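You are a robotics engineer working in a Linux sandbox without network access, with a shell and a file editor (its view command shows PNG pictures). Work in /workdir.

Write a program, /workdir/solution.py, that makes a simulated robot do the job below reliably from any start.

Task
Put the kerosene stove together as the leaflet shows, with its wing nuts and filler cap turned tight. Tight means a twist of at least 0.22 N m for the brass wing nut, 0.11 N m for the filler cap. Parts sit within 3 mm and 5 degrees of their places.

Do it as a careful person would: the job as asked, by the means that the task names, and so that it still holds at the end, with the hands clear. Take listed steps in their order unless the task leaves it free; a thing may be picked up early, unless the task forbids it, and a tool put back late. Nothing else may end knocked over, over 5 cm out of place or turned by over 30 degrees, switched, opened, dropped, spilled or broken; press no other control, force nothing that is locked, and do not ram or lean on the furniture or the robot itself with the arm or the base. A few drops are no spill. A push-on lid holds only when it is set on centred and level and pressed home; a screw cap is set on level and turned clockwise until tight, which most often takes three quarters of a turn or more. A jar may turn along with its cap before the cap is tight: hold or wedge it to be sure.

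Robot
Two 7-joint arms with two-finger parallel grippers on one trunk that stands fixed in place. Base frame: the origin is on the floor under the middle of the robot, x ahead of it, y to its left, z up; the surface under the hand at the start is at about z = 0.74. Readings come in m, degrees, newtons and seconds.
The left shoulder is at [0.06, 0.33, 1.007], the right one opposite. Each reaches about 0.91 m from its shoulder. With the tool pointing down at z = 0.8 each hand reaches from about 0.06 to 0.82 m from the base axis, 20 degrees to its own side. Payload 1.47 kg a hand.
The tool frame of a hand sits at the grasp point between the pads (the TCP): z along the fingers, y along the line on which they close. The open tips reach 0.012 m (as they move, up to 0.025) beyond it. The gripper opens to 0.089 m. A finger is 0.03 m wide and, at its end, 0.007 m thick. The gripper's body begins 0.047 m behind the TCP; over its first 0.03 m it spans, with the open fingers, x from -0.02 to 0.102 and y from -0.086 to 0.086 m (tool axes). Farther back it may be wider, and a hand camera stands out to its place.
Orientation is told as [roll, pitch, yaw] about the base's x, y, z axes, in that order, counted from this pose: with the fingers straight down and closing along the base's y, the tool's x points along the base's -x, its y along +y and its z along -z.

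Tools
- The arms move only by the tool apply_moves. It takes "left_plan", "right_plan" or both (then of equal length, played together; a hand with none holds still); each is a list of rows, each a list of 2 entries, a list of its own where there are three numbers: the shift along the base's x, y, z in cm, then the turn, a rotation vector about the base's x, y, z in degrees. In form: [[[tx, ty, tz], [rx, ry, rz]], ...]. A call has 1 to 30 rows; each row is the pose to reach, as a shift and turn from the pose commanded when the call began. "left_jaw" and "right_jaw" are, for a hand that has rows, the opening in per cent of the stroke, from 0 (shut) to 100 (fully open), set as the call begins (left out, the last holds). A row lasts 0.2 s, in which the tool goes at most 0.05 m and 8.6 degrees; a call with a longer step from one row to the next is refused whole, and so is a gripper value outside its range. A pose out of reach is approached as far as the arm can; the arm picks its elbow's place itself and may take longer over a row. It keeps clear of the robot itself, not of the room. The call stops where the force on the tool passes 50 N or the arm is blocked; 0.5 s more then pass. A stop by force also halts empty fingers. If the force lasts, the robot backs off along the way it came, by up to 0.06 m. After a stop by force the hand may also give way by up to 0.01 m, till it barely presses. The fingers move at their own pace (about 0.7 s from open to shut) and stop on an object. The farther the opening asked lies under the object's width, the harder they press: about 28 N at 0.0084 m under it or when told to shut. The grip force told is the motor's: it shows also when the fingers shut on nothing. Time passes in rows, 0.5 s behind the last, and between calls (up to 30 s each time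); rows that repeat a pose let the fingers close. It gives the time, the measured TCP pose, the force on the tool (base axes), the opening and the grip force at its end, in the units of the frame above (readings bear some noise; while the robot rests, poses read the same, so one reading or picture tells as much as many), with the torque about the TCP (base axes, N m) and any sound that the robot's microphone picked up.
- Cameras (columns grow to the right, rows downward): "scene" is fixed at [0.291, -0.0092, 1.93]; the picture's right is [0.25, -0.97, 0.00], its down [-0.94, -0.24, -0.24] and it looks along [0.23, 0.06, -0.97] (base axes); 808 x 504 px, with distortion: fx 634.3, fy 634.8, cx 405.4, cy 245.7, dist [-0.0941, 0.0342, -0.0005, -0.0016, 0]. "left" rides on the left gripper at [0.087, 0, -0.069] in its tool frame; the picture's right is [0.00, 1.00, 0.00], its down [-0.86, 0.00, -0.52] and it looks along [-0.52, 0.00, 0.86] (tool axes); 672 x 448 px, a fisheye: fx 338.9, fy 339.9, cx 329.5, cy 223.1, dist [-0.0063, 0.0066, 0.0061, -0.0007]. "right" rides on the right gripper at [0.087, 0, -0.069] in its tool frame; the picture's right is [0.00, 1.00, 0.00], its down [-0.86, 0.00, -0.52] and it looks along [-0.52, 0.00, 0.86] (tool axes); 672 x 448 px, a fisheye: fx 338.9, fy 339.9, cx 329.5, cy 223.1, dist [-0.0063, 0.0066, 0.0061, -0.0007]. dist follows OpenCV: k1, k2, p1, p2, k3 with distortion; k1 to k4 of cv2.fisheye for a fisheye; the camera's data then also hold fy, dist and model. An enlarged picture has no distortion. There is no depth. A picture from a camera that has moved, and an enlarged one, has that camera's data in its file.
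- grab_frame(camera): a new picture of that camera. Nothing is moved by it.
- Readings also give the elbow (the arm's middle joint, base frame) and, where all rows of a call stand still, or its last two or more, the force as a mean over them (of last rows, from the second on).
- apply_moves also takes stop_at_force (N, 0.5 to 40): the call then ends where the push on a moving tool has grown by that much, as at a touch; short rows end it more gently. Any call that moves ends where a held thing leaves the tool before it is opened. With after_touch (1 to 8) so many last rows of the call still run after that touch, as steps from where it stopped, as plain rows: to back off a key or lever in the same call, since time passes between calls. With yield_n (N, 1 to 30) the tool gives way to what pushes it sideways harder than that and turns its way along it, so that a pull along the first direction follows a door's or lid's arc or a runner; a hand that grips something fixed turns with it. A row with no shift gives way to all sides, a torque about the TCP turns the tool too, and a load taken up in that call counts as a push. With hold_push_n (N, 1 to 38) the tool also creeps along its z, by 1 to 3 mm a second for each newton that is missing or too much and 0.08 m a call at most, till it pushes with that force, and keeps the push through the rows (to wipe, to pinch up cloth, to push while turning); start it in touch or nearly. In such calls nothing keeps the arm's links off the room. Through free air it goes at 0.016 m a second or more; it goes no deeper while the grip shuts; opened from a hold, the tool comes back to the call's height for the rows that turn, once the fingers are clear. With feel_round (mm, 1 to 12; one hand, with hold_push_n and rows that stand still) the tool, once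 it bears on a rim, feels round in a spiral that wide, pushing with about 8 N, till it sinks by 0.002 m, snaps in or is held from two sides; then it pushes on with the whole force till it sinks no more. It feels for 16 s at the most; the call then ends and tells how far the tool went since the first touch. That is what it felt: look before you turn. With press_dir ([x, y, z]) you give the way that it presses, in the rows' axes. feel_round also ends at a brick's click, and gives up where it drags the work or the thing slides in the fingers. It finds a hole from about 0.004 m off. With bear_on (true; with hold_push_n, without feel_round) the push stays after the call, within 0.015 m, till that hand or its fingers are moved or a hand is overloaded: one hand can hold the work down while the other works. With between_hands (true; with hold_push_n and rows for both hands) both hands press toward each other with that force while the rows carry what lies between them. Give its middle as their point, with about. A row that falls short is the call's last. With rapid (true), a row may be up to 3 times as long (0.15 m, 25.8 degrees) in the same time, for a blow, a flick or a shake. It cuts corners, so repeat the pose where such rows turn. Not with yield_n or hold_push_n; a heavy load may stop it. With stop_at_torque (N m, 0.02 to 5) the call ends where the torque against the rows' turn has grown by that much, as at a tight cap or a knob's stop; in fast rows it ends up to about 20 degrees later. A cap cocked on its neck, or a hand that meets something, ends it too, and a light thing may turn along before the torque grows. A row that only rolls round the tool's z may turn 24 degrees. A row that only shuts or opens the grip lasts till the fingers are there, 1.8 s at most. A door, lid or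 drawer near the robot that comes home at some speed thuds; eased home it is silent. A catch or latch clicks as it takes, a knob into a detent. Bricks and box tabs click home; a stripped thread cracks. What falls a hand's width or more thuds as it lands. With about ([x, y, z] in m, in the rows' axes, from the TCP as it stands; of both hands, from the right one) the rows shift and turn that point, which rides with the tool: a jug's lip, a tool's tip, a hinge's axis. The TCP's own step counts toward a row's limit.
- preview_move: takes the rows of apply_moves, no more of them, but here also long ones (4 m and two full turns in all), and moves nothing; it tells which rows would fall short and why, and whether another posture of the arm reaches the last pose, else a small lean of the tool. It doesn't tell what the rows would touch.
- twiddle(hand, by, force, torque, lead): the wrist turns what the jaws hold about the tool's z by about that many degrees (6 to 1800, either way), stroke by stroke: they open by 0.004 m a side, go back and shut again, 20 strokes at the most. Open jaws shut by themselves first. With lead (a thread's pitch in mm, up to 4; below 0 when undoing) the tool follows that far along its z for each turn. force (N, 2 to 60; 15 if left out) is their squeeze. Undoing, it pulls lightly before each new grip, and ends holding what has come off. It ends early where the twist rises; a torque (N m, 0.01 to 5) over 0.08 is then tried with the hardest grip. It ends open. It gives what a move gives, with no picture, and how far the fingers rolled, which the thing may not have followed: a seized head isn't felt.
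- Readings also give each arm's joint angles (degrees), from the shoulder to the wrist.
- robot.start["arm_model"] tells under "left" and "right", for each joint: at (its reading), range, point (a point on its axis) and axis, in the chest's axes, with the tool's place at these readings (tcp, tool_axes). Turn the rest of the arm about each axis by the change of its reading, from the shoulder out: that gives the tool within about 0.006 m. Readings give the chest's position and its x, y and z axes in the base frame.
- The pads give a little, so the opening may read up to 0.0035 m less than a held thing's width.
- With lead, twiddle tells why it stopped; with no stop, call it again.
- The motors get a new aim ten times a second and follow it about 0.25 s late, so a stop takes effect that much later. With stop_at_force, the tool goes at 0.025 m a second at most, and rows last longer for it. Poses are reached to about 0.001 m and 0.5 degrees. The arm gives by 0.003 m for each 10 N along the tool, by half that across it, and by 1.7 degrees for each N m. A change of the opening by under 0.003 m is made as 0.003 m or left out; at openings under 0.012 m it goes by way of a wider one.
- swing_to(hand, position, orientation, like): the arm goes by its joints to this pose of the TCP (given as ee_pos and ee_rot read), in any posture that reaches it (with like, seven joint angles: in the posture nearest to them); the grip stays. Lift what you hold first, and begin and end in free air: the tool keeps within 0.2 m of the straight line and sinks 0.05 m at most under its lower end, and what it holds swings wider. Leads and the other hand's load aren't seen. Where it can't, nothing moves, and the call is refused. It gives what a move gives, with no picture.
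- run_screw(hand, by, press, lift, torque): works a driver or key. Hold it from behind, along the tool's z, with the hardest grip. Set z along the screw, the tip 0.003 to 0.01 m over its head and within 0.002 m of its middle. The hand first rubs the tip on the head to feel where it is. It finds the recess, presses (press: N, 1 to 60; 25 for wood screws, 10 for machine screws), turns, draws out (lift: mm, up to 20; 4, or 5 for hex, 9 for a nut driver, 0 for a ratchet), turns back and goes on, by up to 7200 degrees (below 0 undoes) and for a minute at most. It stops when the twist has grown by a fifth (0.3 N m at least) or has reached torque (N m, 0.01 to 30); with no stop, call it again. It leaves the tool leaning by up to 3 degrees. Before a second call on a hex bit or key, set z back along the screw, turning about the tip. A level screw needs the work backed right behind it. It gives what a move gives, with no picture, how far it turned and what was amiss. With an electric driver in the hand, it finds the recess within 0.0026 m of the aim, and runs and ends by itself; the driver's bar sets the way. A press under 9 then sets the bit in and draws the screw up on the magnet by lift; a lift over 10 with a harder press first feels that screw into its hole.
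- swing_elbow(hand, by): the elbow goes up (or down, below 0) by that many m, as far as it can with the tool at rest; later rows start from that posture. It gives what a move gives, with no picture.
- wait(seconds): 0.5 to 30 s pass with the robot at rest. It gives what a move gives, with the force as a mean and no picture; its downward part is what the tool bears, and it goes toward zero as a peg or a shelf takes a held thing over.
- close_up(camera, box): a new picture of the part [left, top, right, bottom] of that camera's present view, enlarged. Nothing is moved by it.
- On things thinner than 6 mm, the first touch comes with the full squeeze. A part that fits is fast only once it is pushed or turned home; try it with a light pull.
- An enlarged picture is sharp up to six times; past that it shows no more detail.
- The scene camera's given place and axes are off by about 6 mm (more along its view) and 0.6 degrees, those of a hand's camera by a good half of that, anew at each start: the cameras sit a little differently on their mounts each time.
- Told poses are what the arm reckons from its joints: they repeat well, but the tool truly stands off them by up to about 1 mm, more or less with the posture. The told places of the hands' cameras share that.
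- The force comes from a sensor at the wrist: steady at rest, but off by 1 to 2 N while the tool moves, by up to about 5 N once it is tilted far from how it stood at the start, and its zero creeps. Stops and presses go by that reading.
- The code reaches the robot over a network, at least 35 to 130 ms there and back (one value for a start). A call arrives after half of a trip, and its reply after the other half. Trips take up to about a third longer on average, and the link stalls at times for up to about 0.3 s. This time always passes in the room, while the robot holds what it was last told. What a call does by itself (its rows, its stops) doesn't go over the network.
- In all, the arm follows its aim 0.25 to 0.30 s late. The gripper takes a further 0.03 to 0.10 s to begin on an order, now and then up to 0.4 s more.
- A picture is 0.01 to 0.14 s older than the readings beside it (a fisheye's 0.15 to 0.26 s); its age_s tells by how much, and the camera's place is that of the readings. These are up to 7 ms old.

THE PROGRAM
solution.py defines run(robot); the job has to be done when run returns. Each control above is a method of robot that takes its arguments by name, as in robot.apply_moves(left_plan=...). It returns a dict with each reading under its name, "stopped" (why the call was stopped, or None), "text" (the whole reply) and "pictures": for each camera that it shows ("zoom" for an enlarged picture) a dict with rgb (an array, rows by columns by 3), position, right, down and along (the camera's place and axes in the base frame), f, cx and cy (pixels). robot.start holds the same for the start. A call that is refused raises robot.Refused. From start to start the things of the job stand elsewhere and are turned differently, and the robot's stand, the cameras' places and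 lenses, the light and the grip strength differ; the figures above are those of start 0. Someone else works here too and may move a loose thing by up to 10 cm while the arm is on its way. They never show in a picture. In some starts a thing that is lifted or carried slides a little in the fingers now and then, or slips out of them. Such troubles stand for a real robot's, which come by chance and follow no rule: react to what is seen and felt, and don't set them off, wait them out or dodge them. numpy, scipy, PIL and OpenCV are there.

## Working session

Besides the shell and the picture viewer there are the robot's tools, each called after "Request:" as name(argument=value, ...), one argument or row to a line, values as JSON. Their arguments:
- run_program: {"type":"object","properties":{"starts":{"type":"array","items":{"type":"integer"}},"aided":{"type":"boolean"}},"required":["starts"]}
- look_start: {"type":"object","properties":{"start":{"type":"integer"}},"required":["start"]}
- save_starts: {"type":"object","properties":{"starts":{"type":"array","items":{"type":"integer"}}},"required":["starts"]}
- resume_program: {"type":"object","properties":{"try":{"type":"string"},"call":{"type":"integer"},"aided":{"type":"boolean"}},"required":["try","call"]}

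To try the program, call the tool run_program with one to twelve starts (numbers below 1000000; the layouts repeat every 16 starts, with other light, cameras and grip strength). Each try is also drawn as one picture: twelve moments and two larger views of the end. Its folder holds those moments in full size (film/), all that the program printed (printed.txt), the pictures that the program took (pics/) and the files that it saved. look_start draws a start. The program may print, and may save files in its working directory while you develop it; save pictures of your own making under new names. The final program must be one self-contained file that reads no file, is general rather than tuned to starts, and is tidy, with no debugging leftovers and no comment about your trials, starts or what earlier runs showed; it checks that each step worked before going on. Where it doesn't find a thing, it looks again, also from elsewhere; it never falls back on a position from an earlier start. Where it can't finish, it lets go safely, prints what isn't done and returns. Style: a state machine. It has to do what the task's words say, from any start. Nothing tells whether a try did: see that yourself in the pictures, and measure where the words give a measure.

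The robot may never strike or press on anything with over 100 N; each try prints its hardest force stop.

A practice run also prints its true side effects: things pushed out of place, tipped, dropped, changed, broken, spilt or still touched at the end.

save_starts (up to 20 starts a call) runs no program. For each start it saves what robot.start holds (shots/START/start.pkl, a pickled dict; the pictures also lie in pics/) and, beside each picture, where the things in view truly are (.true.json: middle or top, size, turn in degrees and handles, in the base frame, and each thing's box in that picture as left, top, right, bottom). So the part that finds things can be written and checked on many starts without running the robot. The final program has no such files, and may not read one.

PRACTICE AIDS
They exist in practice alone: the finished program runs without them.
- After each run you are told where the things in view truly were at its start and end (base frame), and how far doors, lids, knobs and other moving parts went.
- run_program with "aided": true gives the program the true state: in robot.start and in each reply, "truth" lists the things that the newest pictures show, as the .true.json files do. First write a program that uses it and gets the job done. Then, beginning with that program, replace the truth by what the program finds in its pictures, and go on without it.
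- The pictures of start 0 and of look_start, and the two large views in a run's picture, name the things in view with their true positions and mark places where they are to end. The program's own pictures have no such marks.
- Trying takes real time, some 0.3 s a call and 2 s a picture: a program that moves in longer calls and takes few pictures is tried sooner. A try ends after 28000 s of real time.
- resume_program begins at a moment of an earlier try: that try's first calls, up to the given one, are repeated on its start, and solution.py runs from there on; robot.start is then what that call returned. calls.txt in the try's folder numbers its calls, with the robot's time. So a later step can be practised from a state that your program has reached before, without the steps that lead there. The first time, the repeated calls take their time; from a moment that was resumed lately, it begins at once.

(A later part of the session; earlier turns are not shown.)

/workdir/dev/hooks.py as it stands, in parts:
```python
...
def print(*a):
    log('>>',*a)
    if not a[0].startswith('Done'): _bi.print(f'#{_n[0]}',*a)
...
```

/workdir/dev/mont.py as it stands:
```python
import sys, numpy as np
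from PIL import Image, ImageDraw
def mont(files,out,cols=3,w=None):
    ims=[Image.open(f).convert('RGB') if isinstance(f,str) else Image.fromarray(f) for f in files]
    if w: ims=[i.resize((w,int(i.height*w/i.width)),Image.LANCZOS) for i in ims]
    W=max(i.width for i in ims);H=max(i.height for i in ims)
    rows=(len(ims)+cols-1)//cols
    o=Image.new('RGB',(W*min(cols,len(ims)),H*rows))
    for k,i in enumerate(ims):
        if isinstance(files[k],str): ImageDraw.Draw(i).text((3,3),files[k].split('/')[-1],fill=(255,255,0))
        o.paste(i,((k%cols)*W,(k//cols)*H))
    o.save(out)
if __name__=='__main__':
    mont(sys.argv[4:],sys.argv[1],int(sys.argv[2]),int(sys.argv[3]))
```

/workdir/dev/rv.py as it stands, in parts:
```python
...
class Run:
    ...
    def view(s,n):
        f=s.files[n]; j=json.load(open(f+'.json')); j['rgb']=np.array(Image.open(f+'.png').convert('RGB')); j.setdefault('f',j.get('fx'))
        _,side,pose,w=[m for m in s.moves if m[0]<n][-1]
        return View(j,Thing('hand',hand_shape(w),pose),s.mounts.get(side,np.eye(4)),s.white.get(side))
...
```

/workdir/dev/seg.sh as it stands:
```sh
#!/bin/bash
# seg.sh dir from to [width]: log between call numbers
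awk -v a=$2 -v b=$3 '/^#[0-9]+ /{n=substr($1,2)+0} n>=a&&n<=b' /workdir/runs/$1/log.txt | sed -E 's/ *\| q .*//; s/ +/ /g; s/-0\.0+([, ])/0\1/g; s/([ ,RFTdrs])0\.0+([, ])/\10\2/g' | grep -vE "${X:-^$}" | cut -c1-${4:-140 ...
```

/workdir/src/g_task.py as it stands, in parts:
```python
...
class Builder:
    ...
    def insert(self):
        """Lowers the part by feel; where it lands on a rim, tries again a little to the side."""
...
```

```bash
cd /workdir; X='review' dev/seg.sh 042_start66 478 493 150; ls runs/042_start66 | grep -E '^o04[89]|^o061' | tr '\n' ' '; echo; X='review' dev/seg.sh 042_start65 640 657 150; X='review' dev/seg.sh 042_start65 729 733 150
```

```text
#478 t872 l19 force=4 P383.2,-143.0,767.3 R0.1,0.1,-179.1 F0.7,-0.7,-0.1 T0.10,0.11,0.01 w25.8/0
#479 t873 l1 jaw=0 P383.2,-143.0,767.3 R0.1,0.1,-179.1 F0.6,-0.5,-0.2 T0.08,0.10,0 w14.3/24
#480 t875 l7 P383.5,-142.9,861.8 R0.1,0.1,-179.1 F0.8,-0.5,-0.6 T0.07,0.13,0 w14.3/25
== aim nut real 1380
#481 t881 l24 P702.5,170.9,1003.1 R0,0.2,36.9 F0.5,-0.9,-0.6 T0.13,0.08,0.01 w14.3/25
 fit look_at_stove tank M(0.63,381) d0.1,0,0 r0,0.0,-0.9 s-0.1
#483 t882 l2 P704.4,169.6,999.6 R0,0.2,36.0 F0.3,-1.0,-0.9 T0.15,0.04,0.01 w14.3/25
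 fit look_at_load nut M(0.97,166) d0.4,0.5,0.1 r0,0.4,0.1 s0.4
 fit look_at_guide tank M(1.00,42) d-0.1,1.0,0 r0,0,0 s0.0
== insert nut real 1391
#485 t884 l2 P703.9,169.6,984.6 R-0.1,-0.3,35.9 F0.8,-1.1,-0.8 T0.17,0.13,0 w14.3/25
#486 t885 l7 force=4 P704.4,170.8,972.3 R-0.1,-0.2,36.0 F0.5,-1.2,-0.1 T0.18,0.08,0.01 w14.3/25
#487 t887 l4 force=4 P704.6,170.7,965.9 R-0.1,-0.2,36.0 F0.5,-0.5,-0.2 T0.10,0.11,0.02 w14.3/25 the force on the tool chan
== release nut real 1397
#488 t888 l1 jaw=25.3 P704.5,170.7,965.9 R-0.1,-0.2,36.0 F0.5,-0.5,-0.4 T0.08,0.07,0 w22.4/0
#489 t889 l3 P704.4,170.5,999.8 R-0.1,-0.2,36.0 F0.4,-1.0,-0.5 T0.15,0.07,0 w22.4/0
== check nut real 1399
 fit look_at_guide tank M(0.90,26) d0.3,-0.3,0 r0,0.0,0 s-0.0
 fit shows_seated nut M(0.95,154) d0,-0.1,0 r0.3,-0.2,1.6 s0.4
== plan nut real 1400
== tighten nut real 1400
#491 t895 l26 jaw=44.9 P703.9,170.8,1005.5 R0.3,0.1,-144.1 F0.6,-1.0,-0.5 T0.16,0.08,0.01 w40.5/0
 fit look_at_guide tank M(0.82,36) d1.3,-1.4,0 r0,0,0 s0.0
 best_fit look_at_screw nut M(0.64,106) d-0.4,0.7,0.6 r0,0.1,2.0 s0.5
#493 t897 l2 P704.5,168.9,999.4 R0.2,0,-142.2 F0.9,-0.6,-0.3 T0.08,0.14,0 w40.5/0
o0482_look_at_stove_tank.jpg o0484_look_at_guide_tank.jpg o0484_look_at_load_nut.jpg o0490_look_at_guide_tank.jpg o0490_shows_seated_nut.jpg o0492_look_at_guide_tank.jpg o0492_look_at_screw_nut.jpg o0617_look_at_stove_tank.jpg o0618_look_at_guide_tank.jpg o0618_look_at_screw_nut.jpg 
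#640 t1251 l1 jaw=0 P245.6,-179.4,769.5 R0.1,9.7,30.5 F0.5,0.2,0.4 T-0.02,0.07,-0.01 w13.9/28
#641 t1253 l7 P246.1,-178.8,864.9 R0.1,9.7,30.5 F0.1,0.1,0 T-0.01,0.01,-0.01 w13.9/28
== aim nut real 2006
#642 t1260 l29 P359.4,-82.6,1040.2 R0.2,9.7,-134.7 F0.5,0.2,0.4 T-0.02,0.07,-0.01 w13.9/28
#643 t1261 l4 P367.1,-72.8,1004.7 R0.3,9.6,-117.8 F0.2,0.2,0.2 T-0.03,0.04,0.01 w13.9/28
 fit look_at_stove tank M(0.52,408) d-1.5,1.4,0 r0,0.0,-0.3 s0.3
#645 t1263 l2 P365.7,-71.1,1001.5 R0.3,9.6,-118.1 F0.4,0.2,0.1 T-0.03,0.05,0 w13.9/28
 fit look_at_load nut M(0.92,149) d0.2,0.1,0.1 r-0.1,0.1,0 s-0.2
 fit look_at_guide tank M(0.69,22) d0.3,0,0 r0,0.0,0 s-0.0
== insert nut real 2018
#647 t1264 l2 P365.2,-71.4,986.4 R0.2,9.4,-118.2 F-0.5,0.1,0.2 T-0.01,-0.04,-0.02 w13.9/28
#648 t1266 l7 force=4 P365.7,-72.2,975.4 R0.3,9.1,-118.1 F1.8,-2.0,1.6 T-0.08,0.02,0 w13.9/28
#649 t1267 l4 force=4 P365.8,-72.6,968.4 R0.3,9.1,-118.1 F0.8,-0.7,1.1 T-0.03,0.02,0 w13.9/28 the force on the tool chan
== release nut real 2030
#650 t1268 l1 jaw=25.3 P365.3,-71.9,968.5 R0.3,9.1,-118.1 F0.4,0.1,0.3 T-0.01,0.06,0 w23.3/0
#651 t1269 l3 P365.3,-71.6,1002.2 R0.3,9.1,-118.2 F0.2,0.3,0.3 T-0.04,0.04,0 w23.3/0
== check nut real 2032
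 fit look_at_guide tank M(0.56,14) d0.6,1.4,0 r0,0,0 s-0.0
 fit shows_seated nut M(0.93,169) d-0.4,-0.6,3.5 r0.2,-0.2,1.6 s-1.6
== plan nut real 2033
== tighten nut real 2033
#653 t1276 l26 jaw=44.9 P364.9,-72.2,1003.8 R-0.3,0.2,62.0 F0.3,0.1,0.3 T0,0.06,-0.01 w40.1/0
 fit look_at_guide tank M(0.35,17) d-0.8,0.4,0 r0,0.0,0 s0.0
 best_fit look_at_screw nut M(0.65,112) d-0.7,0.2,-1.2 r-0.1,-0.3,1.8 s-0.5
#655 t1277 l2 P365.2,-72.4,998.8 R-0.3,0.2,63.5 F0.6,0.3,0.6 T-0.02,0.09,-0.02 w40.1/0
#656 t1279 l5 force=4 P365.5,-72.5,975.9 R-0.3,0.2,63.5 F0.5,0.2,0.8 T-0.03,0.07,-0.01 w40.1/0
#657 t1280 l1 jaw=8.99 P365.5,-72.5,975.9 R-0.3,0.2,63.5 F0.4,0.3,0.6 T-0.03,0.06,0 w7.9/0
#729 t1437 l25 jaw=44.9 P365.7,-73.2,1001.5 R0,0.0,-136.5 F0.4,0.3,0.5 T-0.03,0.08,-0.01 w40.1/0
 fit look_at_stove tank M(0.56,580) d-0.6,-1.7,0 r0,0.0,-0.4 s-0.0
 fit look_at_guide tank M(0.94,32) d-0.8,-0.7,0 r0,0,0 s0.0
 best_fit look_at_screw nut M(0.99,161) d0.3,0.3,-2.8 r-0.1,0.1,1.3 s-0.4
#732 t1439 l2 P364.0,-75.6,996.3 R0,0.0,-135.8 F0.3,0.5,0.4 T-0.06,0.05,0 w40.1/0
#733 t1441 l5 force=4 P363.8,-75.0,973.8 R-0.1,0,-135.8 F0.1,0.2,0.4 T-0.02,0.03,-0.01 w40.1/0
```

```bash
cd /workdir; cat src/c_vision.py
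```

```text
# ------------------------------------------------------------------------------------------------ vision

class View:
    """A picture, with the pose of its camera and of the hand that carries it."""

    def __init__(self, picture, hand, mount, white):
        axes = np.array([picture["right"], picture["down"], picture["along"]]).T
        self.told = frame(picture["position"])
        self.told[:3, :3] = Rotation.from_matrix(axes).as_matrix()
        self.pose = self.told @ mount
        self.hand, self.white = hand, white
        self.focal = np.array([picture["f"], picture.get("fy", picture["f"])])
        self.centre = np.array([picture["cx"], picture["cy"]])
        self.fisheye = np.array(picture["dist"]) if picture.get("model") == "fisheye" else None
        self.rgb = picture["rgb"]
        self.size = np.array(self.rgb.shape[1::-1])
        self.tones = cv2.GaussianBlur(np.sqrt(self.rgb.astype(np.float32) / 255), (0, 0), 0.8)

    @property
    def eye(self):
        return self.pose[:3, 3]

    def open_field(self):
        """1 where the picture shows the room, 0 where the hand or the lens's rim is in the way."""
        field = (cv2.blur(self.rgb.max(2), (5, 5)) > 3) * self.beside([self.hand])
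        return cv2.erode(field, np.ones((9, 9), np.uint8), borderValue=0)

    def beside(self, things):
        """0 where the picture shows one of the things, 1 elsewhere."""
        field = np.ones(self.rgb.shape[:2], np.float32)
        for thing in things:
            for solid in thing.shape.solids:
                pixels = self.project(carry(thing.pose, solid.skin(0.02)))
                cv2.fillConvexPoly(field, cv2.convexHull(np.clip(pixels, -3000, 3000).astype(np.int32)), 0)
        return field

    def pixels(self, seen):
        """Where points given in the camera's frame lie in the picture."""
        if self.fisheye is None:
            return seen[..., :2] / np.maximum(seen[..., 2:], 1e-6) * self.focal + self.centre
        aside = np.maximum(length(seen[..., :2]), 1e-12)
        angle = np.arctan2(aside, seen[..., 2])
        angle = angle * np.polyval([*self.fisheye[::-1], 1], np.minimum(angle, 1.3) ** 2)
        return seen[..., :2] * (angle / aside)[..., None] * self.focal + self.centre

    def project(self, points):
        return self.pixels((points - self.eye) @ self.pose[:3, :3])

    def apart(self, one, other):
        """How far a thing in one pose lies from itself in another, across the line of sight."""
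        return length(np.cross(unit(one.skin - self.eye), other.skin - one.skin)).max()

    def inside(self, pixels, border=2):
        return ((pixels > border) & (pixels < self.size - 1 - border)).all(-1)

    @staticmethod
    def sample(image, pixels):
        return cv2.remap(image, pixels.astype(np.float32), None, cv2.INTER_LINEAR)

    def visible_edges(self, thing, others):
        """The thing's edge points and tangents, in its own frame, that nothing hides from this camera."""
        eye = carry(inverse(thing.pose), self.eye[None])[0]
        edges = np.vstack([thing.shape.edges] + [flank.outline(eye) for flank in thing.shape.flanks])
        points = carry(thing.pose, edges[:, :3])
        return edges[self.inside(self.project(points)) & ~hidden(points, self.eye, (thing, self.hand, *others))]

    def contrast(self, poses, edges):
        """For each of the poses, how much more the picture changes across the edges than along them."""
        pixels = self.project(carry(poses, edges[:, :3]))
        along = unit(self.project(carry(poses, edges[:, :3] + 0.1 * MM * edges[:, 3:])) - pixels)
        reach = max(1.2, 0.8 * MM * self.focal[0] / length(poses[0, :3, 3] - self.eye))
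        across, lengthwise = (length(self.sample(self.tones, pixels + way) - self.sample(self.tones, pixels - way))
                              for way in (reach * along[..., ::-1] * (1, -1), reach * along))
        return (self.sample(self.open_field, pixels) * (np.minimum(across, 0.25) - np.minimum(lengthwise, 0.25))).mean(1)

    def trace(self, placed, edges, reach):
        """Looks across each edge point, up to reach to either side, for the picture's own edge."""
        seen = carry(placed, edges[:, :3])
        pixels = self.pixels(seen)
        along = unit(self.pixels(carry(placed, edges[:, :3] + 0.1 * MM * edges[:, 3:])) - pixels)
        normals = along[:, ::-1] * (1, -1)
        scale = self.focal[0] / np.median(length(seen))
        wide = max(2.0, reach * scale)
        steps = np.arange(-math.ceil(wide) - 1.5, math.ceil(wide) + 1.6, 0.5)
        lines = pixels[:, None] + steps[:, None] * normals[:, None]
        profile = sum(self.sample(self.tones, lines + aside * along[:, None]) for aside in (-1.5, 0, 1.5)) / 3
        contrast, steps = length(profile[:, 4:] - profile[:, :-4]), steps[2:-2]
        before, here, after = contrast[:, :-2], contrast[:, 1:-1], contrast[:, 2:]
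        peaks = np.where((here > before) & (here >= after), np.sqrt(here), 0)
        best = np.arange(len(edges)), np.argmax(peaks * np.exp(-(steps[1:-1] / wide) ** 2), 1)
        bend = np.minimum(before[best] - 2 * here[best] + after[best], -1e-6)
        offsets = steps[1:-1][best[1]] + 0.25 * (before[best] - after[best]) / bend
        found = (peaks[best] ** 2 > 0.025) & self.inside(pixels, wide + 3)
        return pixels + offsets[:, None] * normals, normals, found, scale


@dataclass
class Match:
    """How well a fitted model lies on the picture: the share and number of its edge points that do, of those shown."""
    share: float
    count: int
    shown: int


def solve(thing, views, others, place, spread, reaches, guides=None):
    """Fits parameters so that the thing's edges fall on those of the views.

    place(x) gives the thing's pose in each camera's frame, spread how far each parameter may be from zero,
    reaches how far from the model an edge is looked for in each round. The first round looks at the guides, if given.
    """
    spread = np.array(spread, float)
    x = np.zeros(len(spread))
    match = Match(0.0, 0, 0)
    for reach in reaches:
        traced, total = [], 0
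        for index, (view, placed) in enumerate(zip(views, guides or place(x * spread))):
            edges = view.visible_edges(thing.at(view.pose @ placed), others)
            if len(edges):
                pixels, normals, found, scale = view.trace(placed, edges, reach)
                noise = max(0.5, 0.15 * MM * scale)
                traced.append((index, edges[found, :3], pixels[found], normals[found] / noise))
                total += len(edges)

        def misfit(trial):
            poses = place(trial * spread)
            return np.concatenate([np.zeros(0)] + [dot(views[index].pixels(carry(poses[index], points)) - pixels, normals)
                                                   for index, points, pixels, normals in traced])

        errors, guides = misfit(x), None
        slopes = np.stack([(misfit(x + 0.01 * axis) - errors) / 0.01 for axis in np.eye(len(x))], 1)
        change = np.zeros(len(x))
        for tolerance in np.geomspace(np.percentile(np.r_[np.abs(errors), 0], 75) + 4 * reach / MM, 1.0, 7):
            weights = 0.25 / (1 + ((errors + slopes @ change) / tolerance) ** 2) ** 1.5
            change = -np.linalg.solve(slopes.T * weights @ slopes + np.eye(len(x)), slopes.T * weights @ errors + x)
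        x += change
        count = int((np.abs(misfit(x)) < 2).sum())
        match = Match(count / max(total, 1), count, total)
    return x * spread, match


SEEN, CLEAR = 0.4, 0.7
ON_TABLE = (10 * MM, 10 * MM, 0.1 * MM, 0.05, 0.05, 10)
FINE = np.array([2, 1.2, 0.7, 0.5]) * MM
COARSE = np.r_[4 * MM, 3 * MM, FINE]


def fit(thing, views, others=(), spread=ON_TABLE, about=None, reaches=FINE):
    """The thing's pose as the views show it, free by spread along and about the axes of the frame about.

    The model's size is a little free too, so that a small error in it isn't taken for a change of distance.
    """
    about = frame(thing.position) if about is None else about
    rest = inverse(about) @ thing.pose
    cameras = [inverse(view.pose) @ about for view in views]
    middle = frame(thing.shape.middle)

    def place(x):
        pose = twist(x[:6]) @ rest @ middle @ np.diag([1 + x[6]] * 3 + [1]) @ inverse(middle)
        return [camera @ pose for camera in cameras]

    x, match = solve(thing, views, others, place, [*spread, 0.3 * MM / thing.shape.reach], reaches)
    pose = about @ twist(x[:6]) @ rest
    if not thing.shape.period:
        pose = pose @ frame(yaw=-bearing((inverse(thing.pose) @ pose)[:3, 0]))
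    return pose, match


def best_fit(thing, poses, *arguments):
    """The best of the fits that begin at each of the poses."""
    return max((fit(thing.at(pose), *arguments) for pose in poses), key=lambda fitted: fitted[1].share * fitted[1].count)


def best_shift(thing, view, others, half):
    """The thing, shifted along the table by up to half either way, to where its edges lie on the most contrast."""
    edges = view.visible_edges(thing, others)
    if not len(edges):
        return thing
    steps = span(-half, half, 1.3 * MM)
    poses = frame(np.array(list(itertools.product(steps, steps, [0])))) @ thing.pose
    return thing.at(poses[np.argmax(view.contrast(poses, edges[::1 + len(edges) // 400]))])


def fit_mount(thing, views, others, mount):
    """The way a hand's camera sits on its mount, from views of one thing from several sides."""
    about = frame(thing.position)
    rest = inverse(about) @ thing.pose

    def place(x):
        pose, seat = about @ twist(x[:6]) @ rest, mount @ twist(x[6:12])
        return [inverse(view.told @ seat @ twist(play)) @ pose for view, play in zip(views, x[12:].reshape(-1, 6))]

    spread = [10 * MM, 10 * MM, 0.3 * MM, 0.03, 0.03, 5] + [3 * MM, 3 * MM, 6 * MM] + [0.5] * 3
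    spread += ([0.2 * MM] * 3 + [0.03] * 3) * len(views)
    guides = [inverse(view.pose) @ fit(best_shift(thing, view, others, 0.02), [view], others,
                                       (5 * MM, 5 * MM, 8 * MM, 1, 1, 1.5), reaches=COARSE)[0] for view in views]
    x, match = solve(thing, views, others, place, spread, np.r_[MM, FINE], guides)
    return about @ twist(x[:6]) @ rest, mount @ twist(x[6:12]), match


def ramp(values, low, high):
    return np.clip((values - low) / (high - low), 0, 1)


COLOURS = {
    "green": lambda red, blue, light: ramp(-red, 0.1, 0.3),
    "red": lambda red, blue, light: ramp(red, 0.4, 0.65),
    "brass": lambda red, blue, light: ramp(-blue, 0.12, 0.45) * ramp(-red, -0.5, -0.35),
    "wood": lambda red, blue, light: ramp(red, 0.04, 0.11) * ramp(-blue, 0.0, 0.08) * ramp(-red, -0.45, -0.35),
    "black": lambda red, blue, light: ramp(-light, 0.4, 0.9) * ramp(-np.abs(red), -0.3, -0.15),
}


@dataclass
class Looks:
    """How a part shows from above: round edges and a coloured band at one level (all in mm).

    The same colour just beyond the band counts against it, by the factor apart.
    """
    level: float
    circles: tuple = ()
    colour: str = None
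    band: tuple = (0, 0)
    half_length: float = 0
    apart: float = 1


LOOKS = {
    "tank": Looks(98, (27, 41, 64)),
    "plate": Looks(7, (62, 120), "green", (66, 116)),
    "pan ring": Looks(10, (54, 72), "black", (56, 70)),
    "chimney": Looks(84, (57, 60)),
    "wide sleeve": Looks(78, (43, 46)),
    "narrow sleeve": Looks(68, (23, 26)),
    "spreader": Looks(9, (28,), "brass", (0, 26)),
    "rack": Looks(28, (), "wood", (0, 23), half_length=97),
    "cap": Looks(17, (15,), "red", (0, 14)),
    "dipstick": Looks(8, (), "red", (0, 7), apart=2.5),
    "nut": Looks(9, (), "brass", (0, 8)),
}
CELL = 2 * MM
FAINT, SURE = 0.1, 0.28


def table_colour(views):
    """The colour that one camera gives to the bare table."""
    points = np.array(list(itertools.product(span(0.3, 0.8, 0.01), span(-0.45, 0.45, 0.01), [TABLE])))
    colours = np.vstack([view.sample(view.rgb, pixels[view.inside(pixels)][None])[0]
                         for view in views for pixels in [view.project(points)]]) + 4.0
    ratio = colours[:, 1] / colours[:, 0]
    plain = colours[(ratio > 0.72) & (ratio < 1.15)]
    return np.median(plain[plain[:, 1] > np.percentile(plain[:, 1], 35)], 0)


def coloured(rgb, white, colour):
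    """How much each pixel has the colour, from 0 to 1, judged against the table's."""
    red, green, blue = np.moveaxis(np.log((rgb + np.float32(4)) / white.astype(np.float32)), -1, 0)
    return COLOURS[colour](red - green, blue - green, green)


def from_above(views, others, window, level):
    """For each view, the window of a level plane as it shows from straight above, and the weight of each cell."""
    cells = np.stack(np.meshgrid(*(np.arange(low, high, CELL) for low, high in zip(*window)), [TABLE + level],
                                 indexing="ij"), -1)[:, :, 0].astype(np.float32)
    for view in views:
        pixels = view.project(cells)
        sharpness = view.focal[0] / length(cells - view.eye) ** 2
        weight = view.sample(view.open_field * view.beside(others), pixels) * sharpness ** 2
        if weight.any():
            shrink = max(0.3, 0.4 * CELL * view.focal[0] / (view.eye[2] - TABLE - level))
            yield view, view.sample(cv2.GaussianBlur(view.rgb, (0, 0), shrink), pixels), weight.astype(np.float32)


def votes(looks, views, others, window):
    """How much each cell of the window looks like the part's middle, and the best turn of a long part there."""
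    sums, total = 0, 1e-3
    for view, rgb, weight in from_above(views, others, window, looks.level * MM):
        tones = np.sqrt(rgb / np.float32(255))
        down, right = (cv2.Sobel(tones, -1, dx, 1 - dx) / 8 for dx in (0, 1))
        strength = dot(down, down) + dot(right, right) + 0.02 ** 2
        layers = [(dot(down, down) - dot(right, right)) / strength, 2 * dot(down, right) / strength,
                  coloured(rgb, view.white, looks.colour) if looks.colour else 0 * weight]
        sums, total = sums + np.array(layers) * weight, total + weight
    if np.isscalar(sums):
        return np.zeros((1, 1)), np.zeros((1, 1))
    layers = (sums / total).astype(np.float32)
    extent = int((max([*looks.circles, looks.band[1]]) + looks.half_length + 16) * MM / CELL)
    x, y = np.mgrid[-extent:extent + 1, -extent:extent + 1] * CELL / MM

    def spread(layer, kernel):
        return cv2.filter2D(layer, -1, kernel.astype(np.float32), borderType=cv2.BORDER_CONSTANT)

    parts, turns = [], np.zeros(layers[0].shape)
    if looks.circles:
        rings = sum(np.exp(-((np.hypot(x, y) - radius) / 1.5) ** 2) for radius in looks.circles)
        angle = 2 * np.arctan2(y, x)
        parts.append(spread(layers[0], rings * np.cos(angle) / rings.sum())
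                     + spread(layers[1], rings * np.sin(angle) / rings.sum()))
    if looks.colour:
        yaws, scores = np.arange(0, 180 if looks.half_length else 1, 4), []
        for cos, sin in (polar(1, yaw) for yaw in yaws):
            radius = np.hypot(np.maximum(np.abs(x * cos + y * sin) - looks.half_length, 0), y * cos - x * sin)
            band = (radius >= looks.band[0]) & (radius <= looks.band[1])
            rim = (radius > looks.band[1] + 5) & (radius < looks.band[1] + 14)
            scores.append(spread(layers[2], band / band.sum() - looks.apart * rim / rim.sum()))
        parts.append(np.max(scores, 0))
        turns = yaws[np.argmax(scores, 0)]
    return np.prod(np.maximum(parts, 0), 0) ** (1 / len(parts)), turns


def resting(kind):
    """The pose of a part that lies on the table, relative to the spot under the middle that it is found by."""
    return LYING_DIPSTICK if kind == "dipstick" else np.eye(4)


def best_turn(thing, spot, views, others, yaws):
    """The turn about the spot at which the thing's edges lie on the most contrast, and it lies in no other thing."""
    rest = inverse(spot) @ thing.pose
    above = carry(inverse(thing.pose), thing.position[None] + (0, 0, 9))[0]
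    edges = np.vstack([thing.shape.edges] + [flank.outline(above) for flank in thing.shape.flanks])
    poses = spot @ frame(yaw=yaws) @ rest
    skins = carry(poses, thing.shape.skin[::len(thing.shape.skin) // 50])
    score = -sum(1.0 * (other.distance(skins, 0.0).min(1) < -3 * MM) for other in others)
    return poses[np.argmax(score + sum(view.contrast(poses, edges) for view in views))]


def clearest(views, point, others, count=3):
    """The views that show the point best."""
    def sharpness(view):
        pixel = view.project(point[None])
        shown = (view.inside(pixel, 15)[0] and view.sample(view.open_field, pixel[None])[0, 0] > 0.5
                 and not hidden(point[None], view.eye, others)[0])
        return shown * view.focal[0] * (view.eye[2] - point[2]) / length(view.eye - point) ** 2
    return sorted((view for view in views if sharpness(view) > 0), key=sharpness, reverse=True)[:count]


def search(kind, views, others, window, count=1):
    """The things of a kind that seem to rest within the window, best first, each with its score.

    The search ends early once it is sure of as many as count.
    """
    looks, shape = LOOKS[kind], SHAPES[kind]
    border = int((shape.radius + 0.015) / CELL)
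    window = np.array(window) + np.array([[-1], [1]]) * border * CELL
    scores, turns = votes(looks, views, [other for other in others if other.top[2] > TABLE + looks.level * MM], window)
    scores[:border] = scores[-border:] = scores[:, :border] = scores[:, -border:] = 0
    found = []
    for _ in range(count + 6):
        cell = np.unravel_index(np.argmax(scores), scores.shape)
        vote = float(scores[cell])
        if vote < FAINT or sum(score >= max(vote, SURE) for score, _ in found) >= count:
            break
        cv2.circle(scores, (int(cell[1]), int(cell[0])), int(max(0.022, 0.6 * shape.radius) / CELL), 0, -1)
        spot = frame((*(window[0] + CELL * np.array(cell)), TABLE), yaw=turns[cell])
        near = [other for other in others if length(other.position - spot[:3, 3]) < 0.45]
        chosen = clearest(views, spot[:3, 3] + (0, 0, looks.level * MM), near)
        if chosen and all(other.distance(spot[None, :3, 3] + (0, 0, 2 * MM))[0] > 2 * MM for other in near):
            thing, match = settle(Thing(kind, shape, spot @ resting(kind)), chosen, near)
            if all(other.distance(thing.skin).min() > -4 * MM for other in near):
                found.append((vote * math.sqrt(match.share), thing))
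    return sorted((entry for entry in found if entry[0] >= FAINT), key=lambda entry: -entry[0])


def settle(thing, views, others):
    """A thing on the table whose place is roughly known, turned and shifted to where the views show it."""
    if (thing.shape.period or lean(thing.pose) > 45) and thing.kind != "rack":
        spot, half = thing.pose @ inverse(resting(thing.kind)), (thing.shape.period or 360) / 2
        thing = thing.at(best_turn(thing, spot, views, others, np.arange(-half, half, 1.5)))
    pose, match = fit_on_table(thing, views, others, np.r_[np.clip(thing.shape.radius / 15, 2 * MM, 8 * MM), 3 * MM, FINE])
    return thing.at(pose), match


def fit_on_table(thing, views, others, reaches=FINE):
    """The pose of a thing that rests on the table."""
    if thing.kind == "rack":
        poses = [thing.pose @ frame((x * MM, 0, 0)) for x in (0, -5, 5, -10, 10)]
        return best_fit(thing, poses, views, others, ON_TABLE, None, reaches)
    if thing.kind != "dipstick":
        return fit(thing, views, others, reaches=reaches)
    head = frame(carry(thing.pose, np.array([[0, 0, 42.25 * MM]]))[0], yaw=bearing(thing.pose[:3, 2]))
    return fit(thing, views, others, (5 * MM, 5 * MM, 0.2 * MM, 0.01, 1.5, 10), head, reaches)


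def find_near(thing, views, others):
    """The pose of a thing that rests on the table within some millimetres of where it is thought to be."""
    fits = [fit_on_table(thing, views, others, COARSE)]
    about = frame(thing.middle)
    for heading, yaw in itertools.product(range(0, 360, 90), (-8, 8)):
        if fits[-1][1].share < CLEAR:
            start = about @ frame((*polar(4 * MM, heading + 5 * yaw), 0), yaw=yaw) @ inverse(about) @ thing.pose
            fits.append(fit_on_table(thing.at(start), views, others, COARSE))
    pose, match = max(fits, key=lambda fitted: fitted[1].share)
    turned, better = settle(thing.at(pose), views, others)
    return (turned.pose, better) if better.share > match.share + 0.03 else (pose, match)


def search_stove(stove, parts, view, others):
    """The pose of a stove that was moved, found by the highest of its parts that are round about its middle."""
    landmark = max((part for part in parts if part.shape.radius > 0.04), key=lambda part: part.top[2])
    looks = replace(LOOKS[landmark.kind], level=LOOKS[landmark.kind].level + (landmark.position[2] - TABLE) / MM)
    window = np.array(around(stove.position, 0.27))
    scores = votes(looks, [view], [], window)[0]
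    spot = window[0] + CELL * np.array(np.unravel_index(np.argmax(scores), scores.shape))
    poses = frame((*spot, TABLE), yaw=bearing(stove.pose[:3, 0]) + np.arange(-30, 31, 5))
    return best_fit(stove, poses, [view], others, ON_TABLE, frame((*spot, TABLE)), COARSE)


def wicks_in(rack, views, others):
    """The wicks that stand in the rack, whose holes lie toward one of its ends."""
    def stocked(yaw):
        wicks = [Thing("wick", SHAPES["wick"], rack.pose @ frame(yaw=yaw) @ frame(np.array(hole) * MM))
                 for hole in RACK_HOLES]
        spread = (MM, MM, 0.1 * MM, 0.1, 0.1, 0.1)
        fits = [fit(wick, clearest(views, wick.middle + (0, 0, 0.02), others), others, spread) for wick in wicks]
        return [(wick, match.share) for wick, (_, match) in zip(wicks, fits) if match.share >= SEEN]
    return [wick for wick, _ in max(stocked(0), stocked(180), key=lambda stock: sum(share for _, share in stock))]
```

```bash
cd /workdir; cat dev/rv.py; ls runs/042_start74/kept | grep -E '^0?2(6[5-9]|7[0-9]).*png' | tr '\n' ' '; echo; ls runs/042_start70/kept | grep -E '^0?(37|38|40|41).*png' | tr '\n' ' '; X='^$' dev/seg.sh 042_start74 261 282 170;  X='review' dev/seg.sh 042_start70 298 302 170; X='review' dev/seg.sh 042_start70 367 380 170
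```

```text
# views of a run, by call number, rebuilt from its log and pics
import sys, json, glob, re, os, pickle
sys.path.insert(0,'/workdir/dev')
from lib import *
from PIL import Image
from mont import mont
np.set_printoptions(precision=2,suppress=True,linewidth=170)
def desc(p): return f"[{(p[:3,3]*1000).round(1)} | {Rotation.from_matrix(p[:3,:3]).as_euler('xyz',degrees=True).round(1)}]"
def pose_of(t):
    a,b=t.split('|'); return frame(np.array(a.split(','),float)/1000,*np.array(b.split(','),float))
class Run:
    def __init__(s,name):
        s.d=d='/workdir/runs/'+name; s.log=open(d+'/log.txt').read().splitlines()
        calls=[int(l.split()[0]) for l in open(d+'/calls.txt') if l.split()[-1] in('grab_frame','close_up')]
        files=[f[:-4] for f in sorted(glob.glob(d+('/kept' if os.path.isdir(d+'/kept') else '/pics')+'/*.png'),key=lambda f:int(os.path.basename(f).split('_')[0])) if not os.path.basename(f).startswith('000_')]
        s.files=dict(zip(calls,files)); s.calls=calls; s.moves=[]; s.mounts={}; side=None
        for l in s.log:
            m=re.match(r'#(\d+) t\d+ ([lr])\S* .*?P(\S+) R(\S+) .* w([\d.]+)/',l)
            if m: side=m[2]; s.moves.append((int(m[1]),side,tool_pose(np.array(m[3].split(','),float)/1000,*np.array(m[4].split(','),float)),float(m[5])/1000))
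            m=re.match(r'\s*mount \[(.*?)\] \[(.*?)\]',l)
            if m: s.mounts[side]=pose_of(m[2]); s.tank=pose_of(m[1])
        s.white={}
        if len(calls)>=10:
            for k,cs in (('l',calls[:5]),('r',calls[5:10])): s.white[k]=table_colour([s.view(c) for c in cs])
    def view(s,n):
        f=s.files[n]; j=json.load(open(f+'.json')); j['rgb']=np.array(Image.open(f+'.png').convert('RGB')); j.setdefault('f',j.get('fx'))
        _,side,pose,w=[m for m in s.moves if m[0]<n][-1]
        return View(j,Thing('hand',hand_shape(w),pose),s.mounts.get(side,np.eye(4)),s.white.get(side))
    def survey(s): return [s.view(c) for c in s.calls[:10]]
def draw(v,things,others=(),scale=1):
    im=cv2.resize(v.rgb,None,fx=scale,fy=scale,interpolation=cv2.INTER_CUBIC)
    for t in things:
        e=v.visible_edges(t,[o for o in others if o is not t])
        for u in v.project(carry(t.pose,e[:,:3])): cv2.circle(im,tuple((((u+0.5)*scale-0.5)*16).round().astype(int).tolist()),18,(0,255,255),-1,cv2.LINE_AA,4)
    return im

038_zoom.png 040_zoom.png 371_zoom.png 373_left.png 374_zoom.png 380_left.png 382_zoom.png 389_zoom.png 400_zoom.png 407_right.png 408_zoom.png 417_right.png 419_right.png #261 t499 r19 force=4 P593.8,-284.5,810.9 R0.3,9.8,90.0 F-0.3,-1.0,0.9 T0.18,-0.04,0 w69.6/0
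#262 t501 r1 jaw=0 P593.4,-284.2,810.9 R0.3,9.8,90.0 F0.2,-0.7,0.7 T0.13,0.01,-0.01 w52.0/28
#263 t503 r7 P593.9,-284.3,904.7 R0.2,9.9,90.1 F-0.1,-0.9,0.7 T0.16,-0.02,0 w0.0/17 the held thing left the to
>> Setback: the narrow sleeve didn't come up with the hand.
== recover narrow sleeve real 769
#264 t504 r1 jaw=11.2 P593.7,-284.1,905.1 R0.2,9.9,90.1 F0,-0.8,0.6 T0.15,-0.01,-0.01 w10.0/0
#265 t505 r4 P594.1,-284.0,965.0 R0.2,9.9,90.1 F-0.1,-0.9,0.7 T0.15,-0.03,0.01 w10.0/0
== plan narrow sleeve real 771
 errand narrow sleeve right seat 1.7 -0,10,120 -> 0,10,-142 cpu 1
== fetch narrow sleeve real 771
#266 t507 r5 jaw=78.7 P591.8,-284.2,905.8 R0.2,10.0,120.0 F0.1,-1.0,0.6 T0.17,0.02,0 w70.1/0
 fit review pan ring M(0.70,149) d0.5,-1.0,0 r0,0.0,-0.5 s-0.2
 fit review narrow sleeve M(0.18,29) d0.1,0.4,0 r0,0,0 s0.0
 search review narrow sleeve [(0.35, '[495.3,-367.0,740.0 | 0,0,-0.0]'), (0.23, '[580.3,-296.0,740.0 | 0,0,0.0]')]
>> The narrow sleeve stands elsewhere now.
== plan narrow sleeve real 774
 errand narrow sleeve right seat 1.7 0,10,-90 -> 0,10,-142 cpu 1
== fetch narrow sleeve real 775
#268 t513 r20 jaw=78.7 P495.3,-369.4,906.1 R0,9.8,-90.0 F0.3,-0.9,0.8 T0.12,0.04,0.02 w70.1/0
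 fit review narrow sleeve M(0.08,13) d0.7,-3.0,0 r0,0,0 s0.0
 search review narrow sleeve [(0.22, '[435.5,-262.9,740.0 | 0,0.0,0.0]'), (0.2, '[556.0,-285.4,740.0 | 0,0.0,-0.0]'), (0.19, '[530.6,-275.2,740.0 | 0,0.0,0.0]')]
 fit review spreader M(0.80,60) d-1.2,0.4,0 r0,0,0 s-0.2
 find_near fetch narrow sleeve M(0.07,11) d5.3,-1.4,0 r0,0.0,-8.0 s-0.0
>> Setback: the narrow sleeve isn't where it was.
== recover narrow sleeve real 782
#271 t515 r1 jaw=90 P495.4,-369.2,906.0 R0,9.8,-90.1 F0.3,-0.8,0.7 T0.11,0.05,0.02 w80.0/0
#272 t516 r4 P495.2,-369.4,966.0 R0,9.8,-90.1 F0.2,-0.8,0.7 T0.11,0.02,0.02 w80.0/0
== seek narrow sleeve real 784
#273 t522 r25 jaw=100 P490.9,-389.6,958.5 R0.1,15.1,80.1 F0.2,-0.8,0.7 T0.15,0.02,-0.02 w88.8/0
#275 t528 r25 jaw=100 P516.0,-248.6,1013.8 R0,0.2,-99.8 F0,-0.7,0.8 T0.11,-0.02,0 w88.8/0
#277 t531 r12 jaw=100 P615.2,-366.6,1012.9 R0.3,0.1,-179.9 F-0.1,-0.6,0.9 T0.10,-0.01,-0.01 w88.8/0
 search discover narrow sleeve [(0.15, '[644.6,-195.0,740.0 | 0,0,0.0]'), (0.11, '[369.3,-168.1,740.0 | 0,0,0.0]'), (0.11, '[439.9,-230.0,740.0 | 0,0,-0.0]')]
#279 t535 r13 jaw=100 P626.5,-163.5,890.4 R0.2,30.1,120.1 F-0.1,-1.0,1.0 T0.21,0.01,0.04 w88.8/0
 fit_on_table settle narrow sleeve M(0.13,13) d-1.2,-0.2,0 r0,0,0 s-0.2
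 find_near confirm narrow sleeve M(0.19,19) d-4.4,-2.8,0 r0,0,8.0 s0.1
#281 t537 r8 jaw=100 P350.7,-136.8,890.6 R0.1,30.1,120.1 F0.1,-0.7,0.9 T0.17,0.06,0 w88.8/0
 fit_on_table settle narrow sleeve M(0.12,10) d-0.7,1.1,0 r0,0,0 s-0.4
 find_near confirm narrow sleeve M(0.18,15) d4.4,-0.4,0 r0,0,-8.0 s0.1
#298 t545 l19 force=4 P441.5,-219.1,832.5 R0,0.0,-149.9 F-0.2,0.3,0.6 T-0.04,-0.04,0 w23.6/0
#299 t546 l1 jaw=0 P441.4,-219.1,832.5 R-0.1,0,-149.9 F-0.2,0.3,0.5 T-0.04,-0.01,0 w5.3/27
#300 t548 l7 P441.5,-218.5,927.2 R-0.1,0,-149.9 F-0.3,0.3,-0.4 T0,-0.03,0 w5.3/27
== aim wide sleeve real 829
#301 t550 l17 P429.6,-146.1,1102.8 R0.3,0,-150.8 F-0.1,0.7,0.4 T-0.11,-0.03,0 w0.0/23 the held thing left the to
>> Setback: the left hand was stopped on its way (stopped in row 6 (left hand): the held thing left the tool; the commanded pose is now the measured one).
== recover wide sleeve real 832
#302 t552 l1 jaw=11.2 P429.4,-146.3,1102.8 R0.3,0,-150.9 F-0.3,0.3,0.4 T-0.04,-0.05,0 w10.0/0
#367 t694 r19 force=4 P389.9,123.3,766.8 R-0.2,0.1,-142.8 F-0.5,0.1,0.3 T-0.02,-0.07,-0.02 w26.0/0
#368 t695 r1 jaw=0 P390.0,123.5,767.2 R-0.2,0.1,-142.8 F-0.3,0.2,0.5 T-0.02,-0.03,-0.02 w14.4/28
#369 t697 r7 P389.8,122.3,862.4 R-0.2,0.1,-142.8 F-0.2,0.5,-0.4 T-0.08,-0.03,-0.02 w14.4/28
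== aim plate real 993
#370 t700 r11 P396.1,-117.1,890.2 R-0.3,0.4,179.4 F-0.2,0.3,0.1 T-0.03,-0.02,-0.02 w0.0/22 the held thing left the to
>> Setback: the right hand was stopped on its way (stopped in row 10 (right hand): the held thing left the tool; the commanded pose is now the measured one).
== recover plate real 996
#371 t701 r1 jaw=11.2 P396.0,-117.2,890.7 R-0.3,0.4,179.4 F-0.4,0,-0.2 T0.01,-0.07,-0.02 w10.0/0
#372 t702 r4 P396.3,-116.8,949.9 R-0.3,0.4,179.4 F-0.5,-0.3,0.3 T0.06,-0.07,-0.01 w10.0/0
== seek plate real 997
#373 t706 r14 jaw=100 P392.3,-139.7,958.1 R-0.2,15.0,79.8 F-0.8,-0.2,0.2 T0.03,-0.10,0.02 w88.8/0
#375 t712 r25 jaw=100 P416.6,1.1,1012.9 R0.1,-0.1,-99.8 F-0.4,0.1,0.3 T-0.01,-0.06,-0.01 w88.8/0
#377 t715 r12 jaw=100 P516.5,-117.2,1013.6 R0,-0.2,179.8 F-0.3,-0.1,-0.1 T0.03,-0.04,-0.01 w88.8/0
 search discover nut [(0.51, '[391.1,-121.7,740.0 | 0,0,-55.3]')]
== plan plate real 1011
 errand plate left RELAY [522.8,439.4,756.1 | 0.2,7.7,6.4] 1.8 0,-0,95 -> 8,-0,95 cpu 2
== fetch plate real 1015
#379 t721 r15 P347.4,-445.8,1159.5 R-0.1,-0.2,158.1 F-0.3,0.1,0 T0,-0.05,-0.01 w88.8/0
#380 t726 l22 jaw=20.2 P541.2,437.8,864.0 R-0.1,0.1,94.8 F-0.4,0.6,0.6 T-0.08,-0.05,0 w18.0/0
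 find_near fetch plate M(0.76,378) d-0.3,-1.2,0 r0,0,0.1 s-0.0
== pick plate real 1024
```

```bash
cd /workdir; cat dev/mont.py; python - <<'EOF'
import sys; sys.path.insert(0,'dev')
from rv import *
for n in ('042_start74','042_start70'):
    r=Run(n); print(len(r.calls),len(r.files)); print([(c,os.path.basename(f)) for c,f in list(r.files.items())[95:101]])
EOF
```

```text
import sys, numpy as np
from PIL import Image, ImageDraw
def mont(files,out,cols=3,w=None):
    ims=[Image.open(f).convert('RGB') if isinstance(f,str) else Image.fromarray(f) for f in files]
    if w: ims=[i.resize((w,int(i.height*w/i.width)),Image.LANCZOS) for i in ims]
    W=max(i.width for i in ims);H=max(i.height for i in ims)
    rows=(len(ims)+cols-1)//cols
    o=Image.new('RGB',(W*min(cols,len(ims)),H*rows))
    for k,i in enumerate(ims):
        if isinstance(files[k],str): ImageDraw.Draw(i).text((3,3),files[k].split('/')[-1],fill=(255,255,0))
        o.paste(i,((k%cols)*W,(k//cols)*H))
    o.save(out)
if __name__=='__main__':
    mont(sys.argv[4:],sys.argv[1],int(sys.argv[2]),int(sys.argv[3]))
158 158
[(334, '375_right'), (336, '377_zoom'), (338, '379_zoom'), (340, '381_zoom'), (344, '385_left'), (346, '387_left')]
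148 148
[(364, '407_right'), (365, '408_zoom'), (374, '417_right'), (376, '419_right'), (378, '421_right'), (381, '425_left')]
```

```bash
cd /workdir; python - <<'EOF'
import sys; sys.path.insert(0,'dev')
from rv import *
a=Run('042_start74'); b=Run('042_start70'); print([c for c in b.calls if 400<c<425])
mont([a.view(267).rgb,a.view(276).rgb,b.view(374).rgb,b.view([c for c in b.calls if c<=410][-1]).rgb],'/tmp/m.png',2,600)
EOF
```

```text
[401, 407, 409, 410, 415, 417, 419, 422, 423]
```

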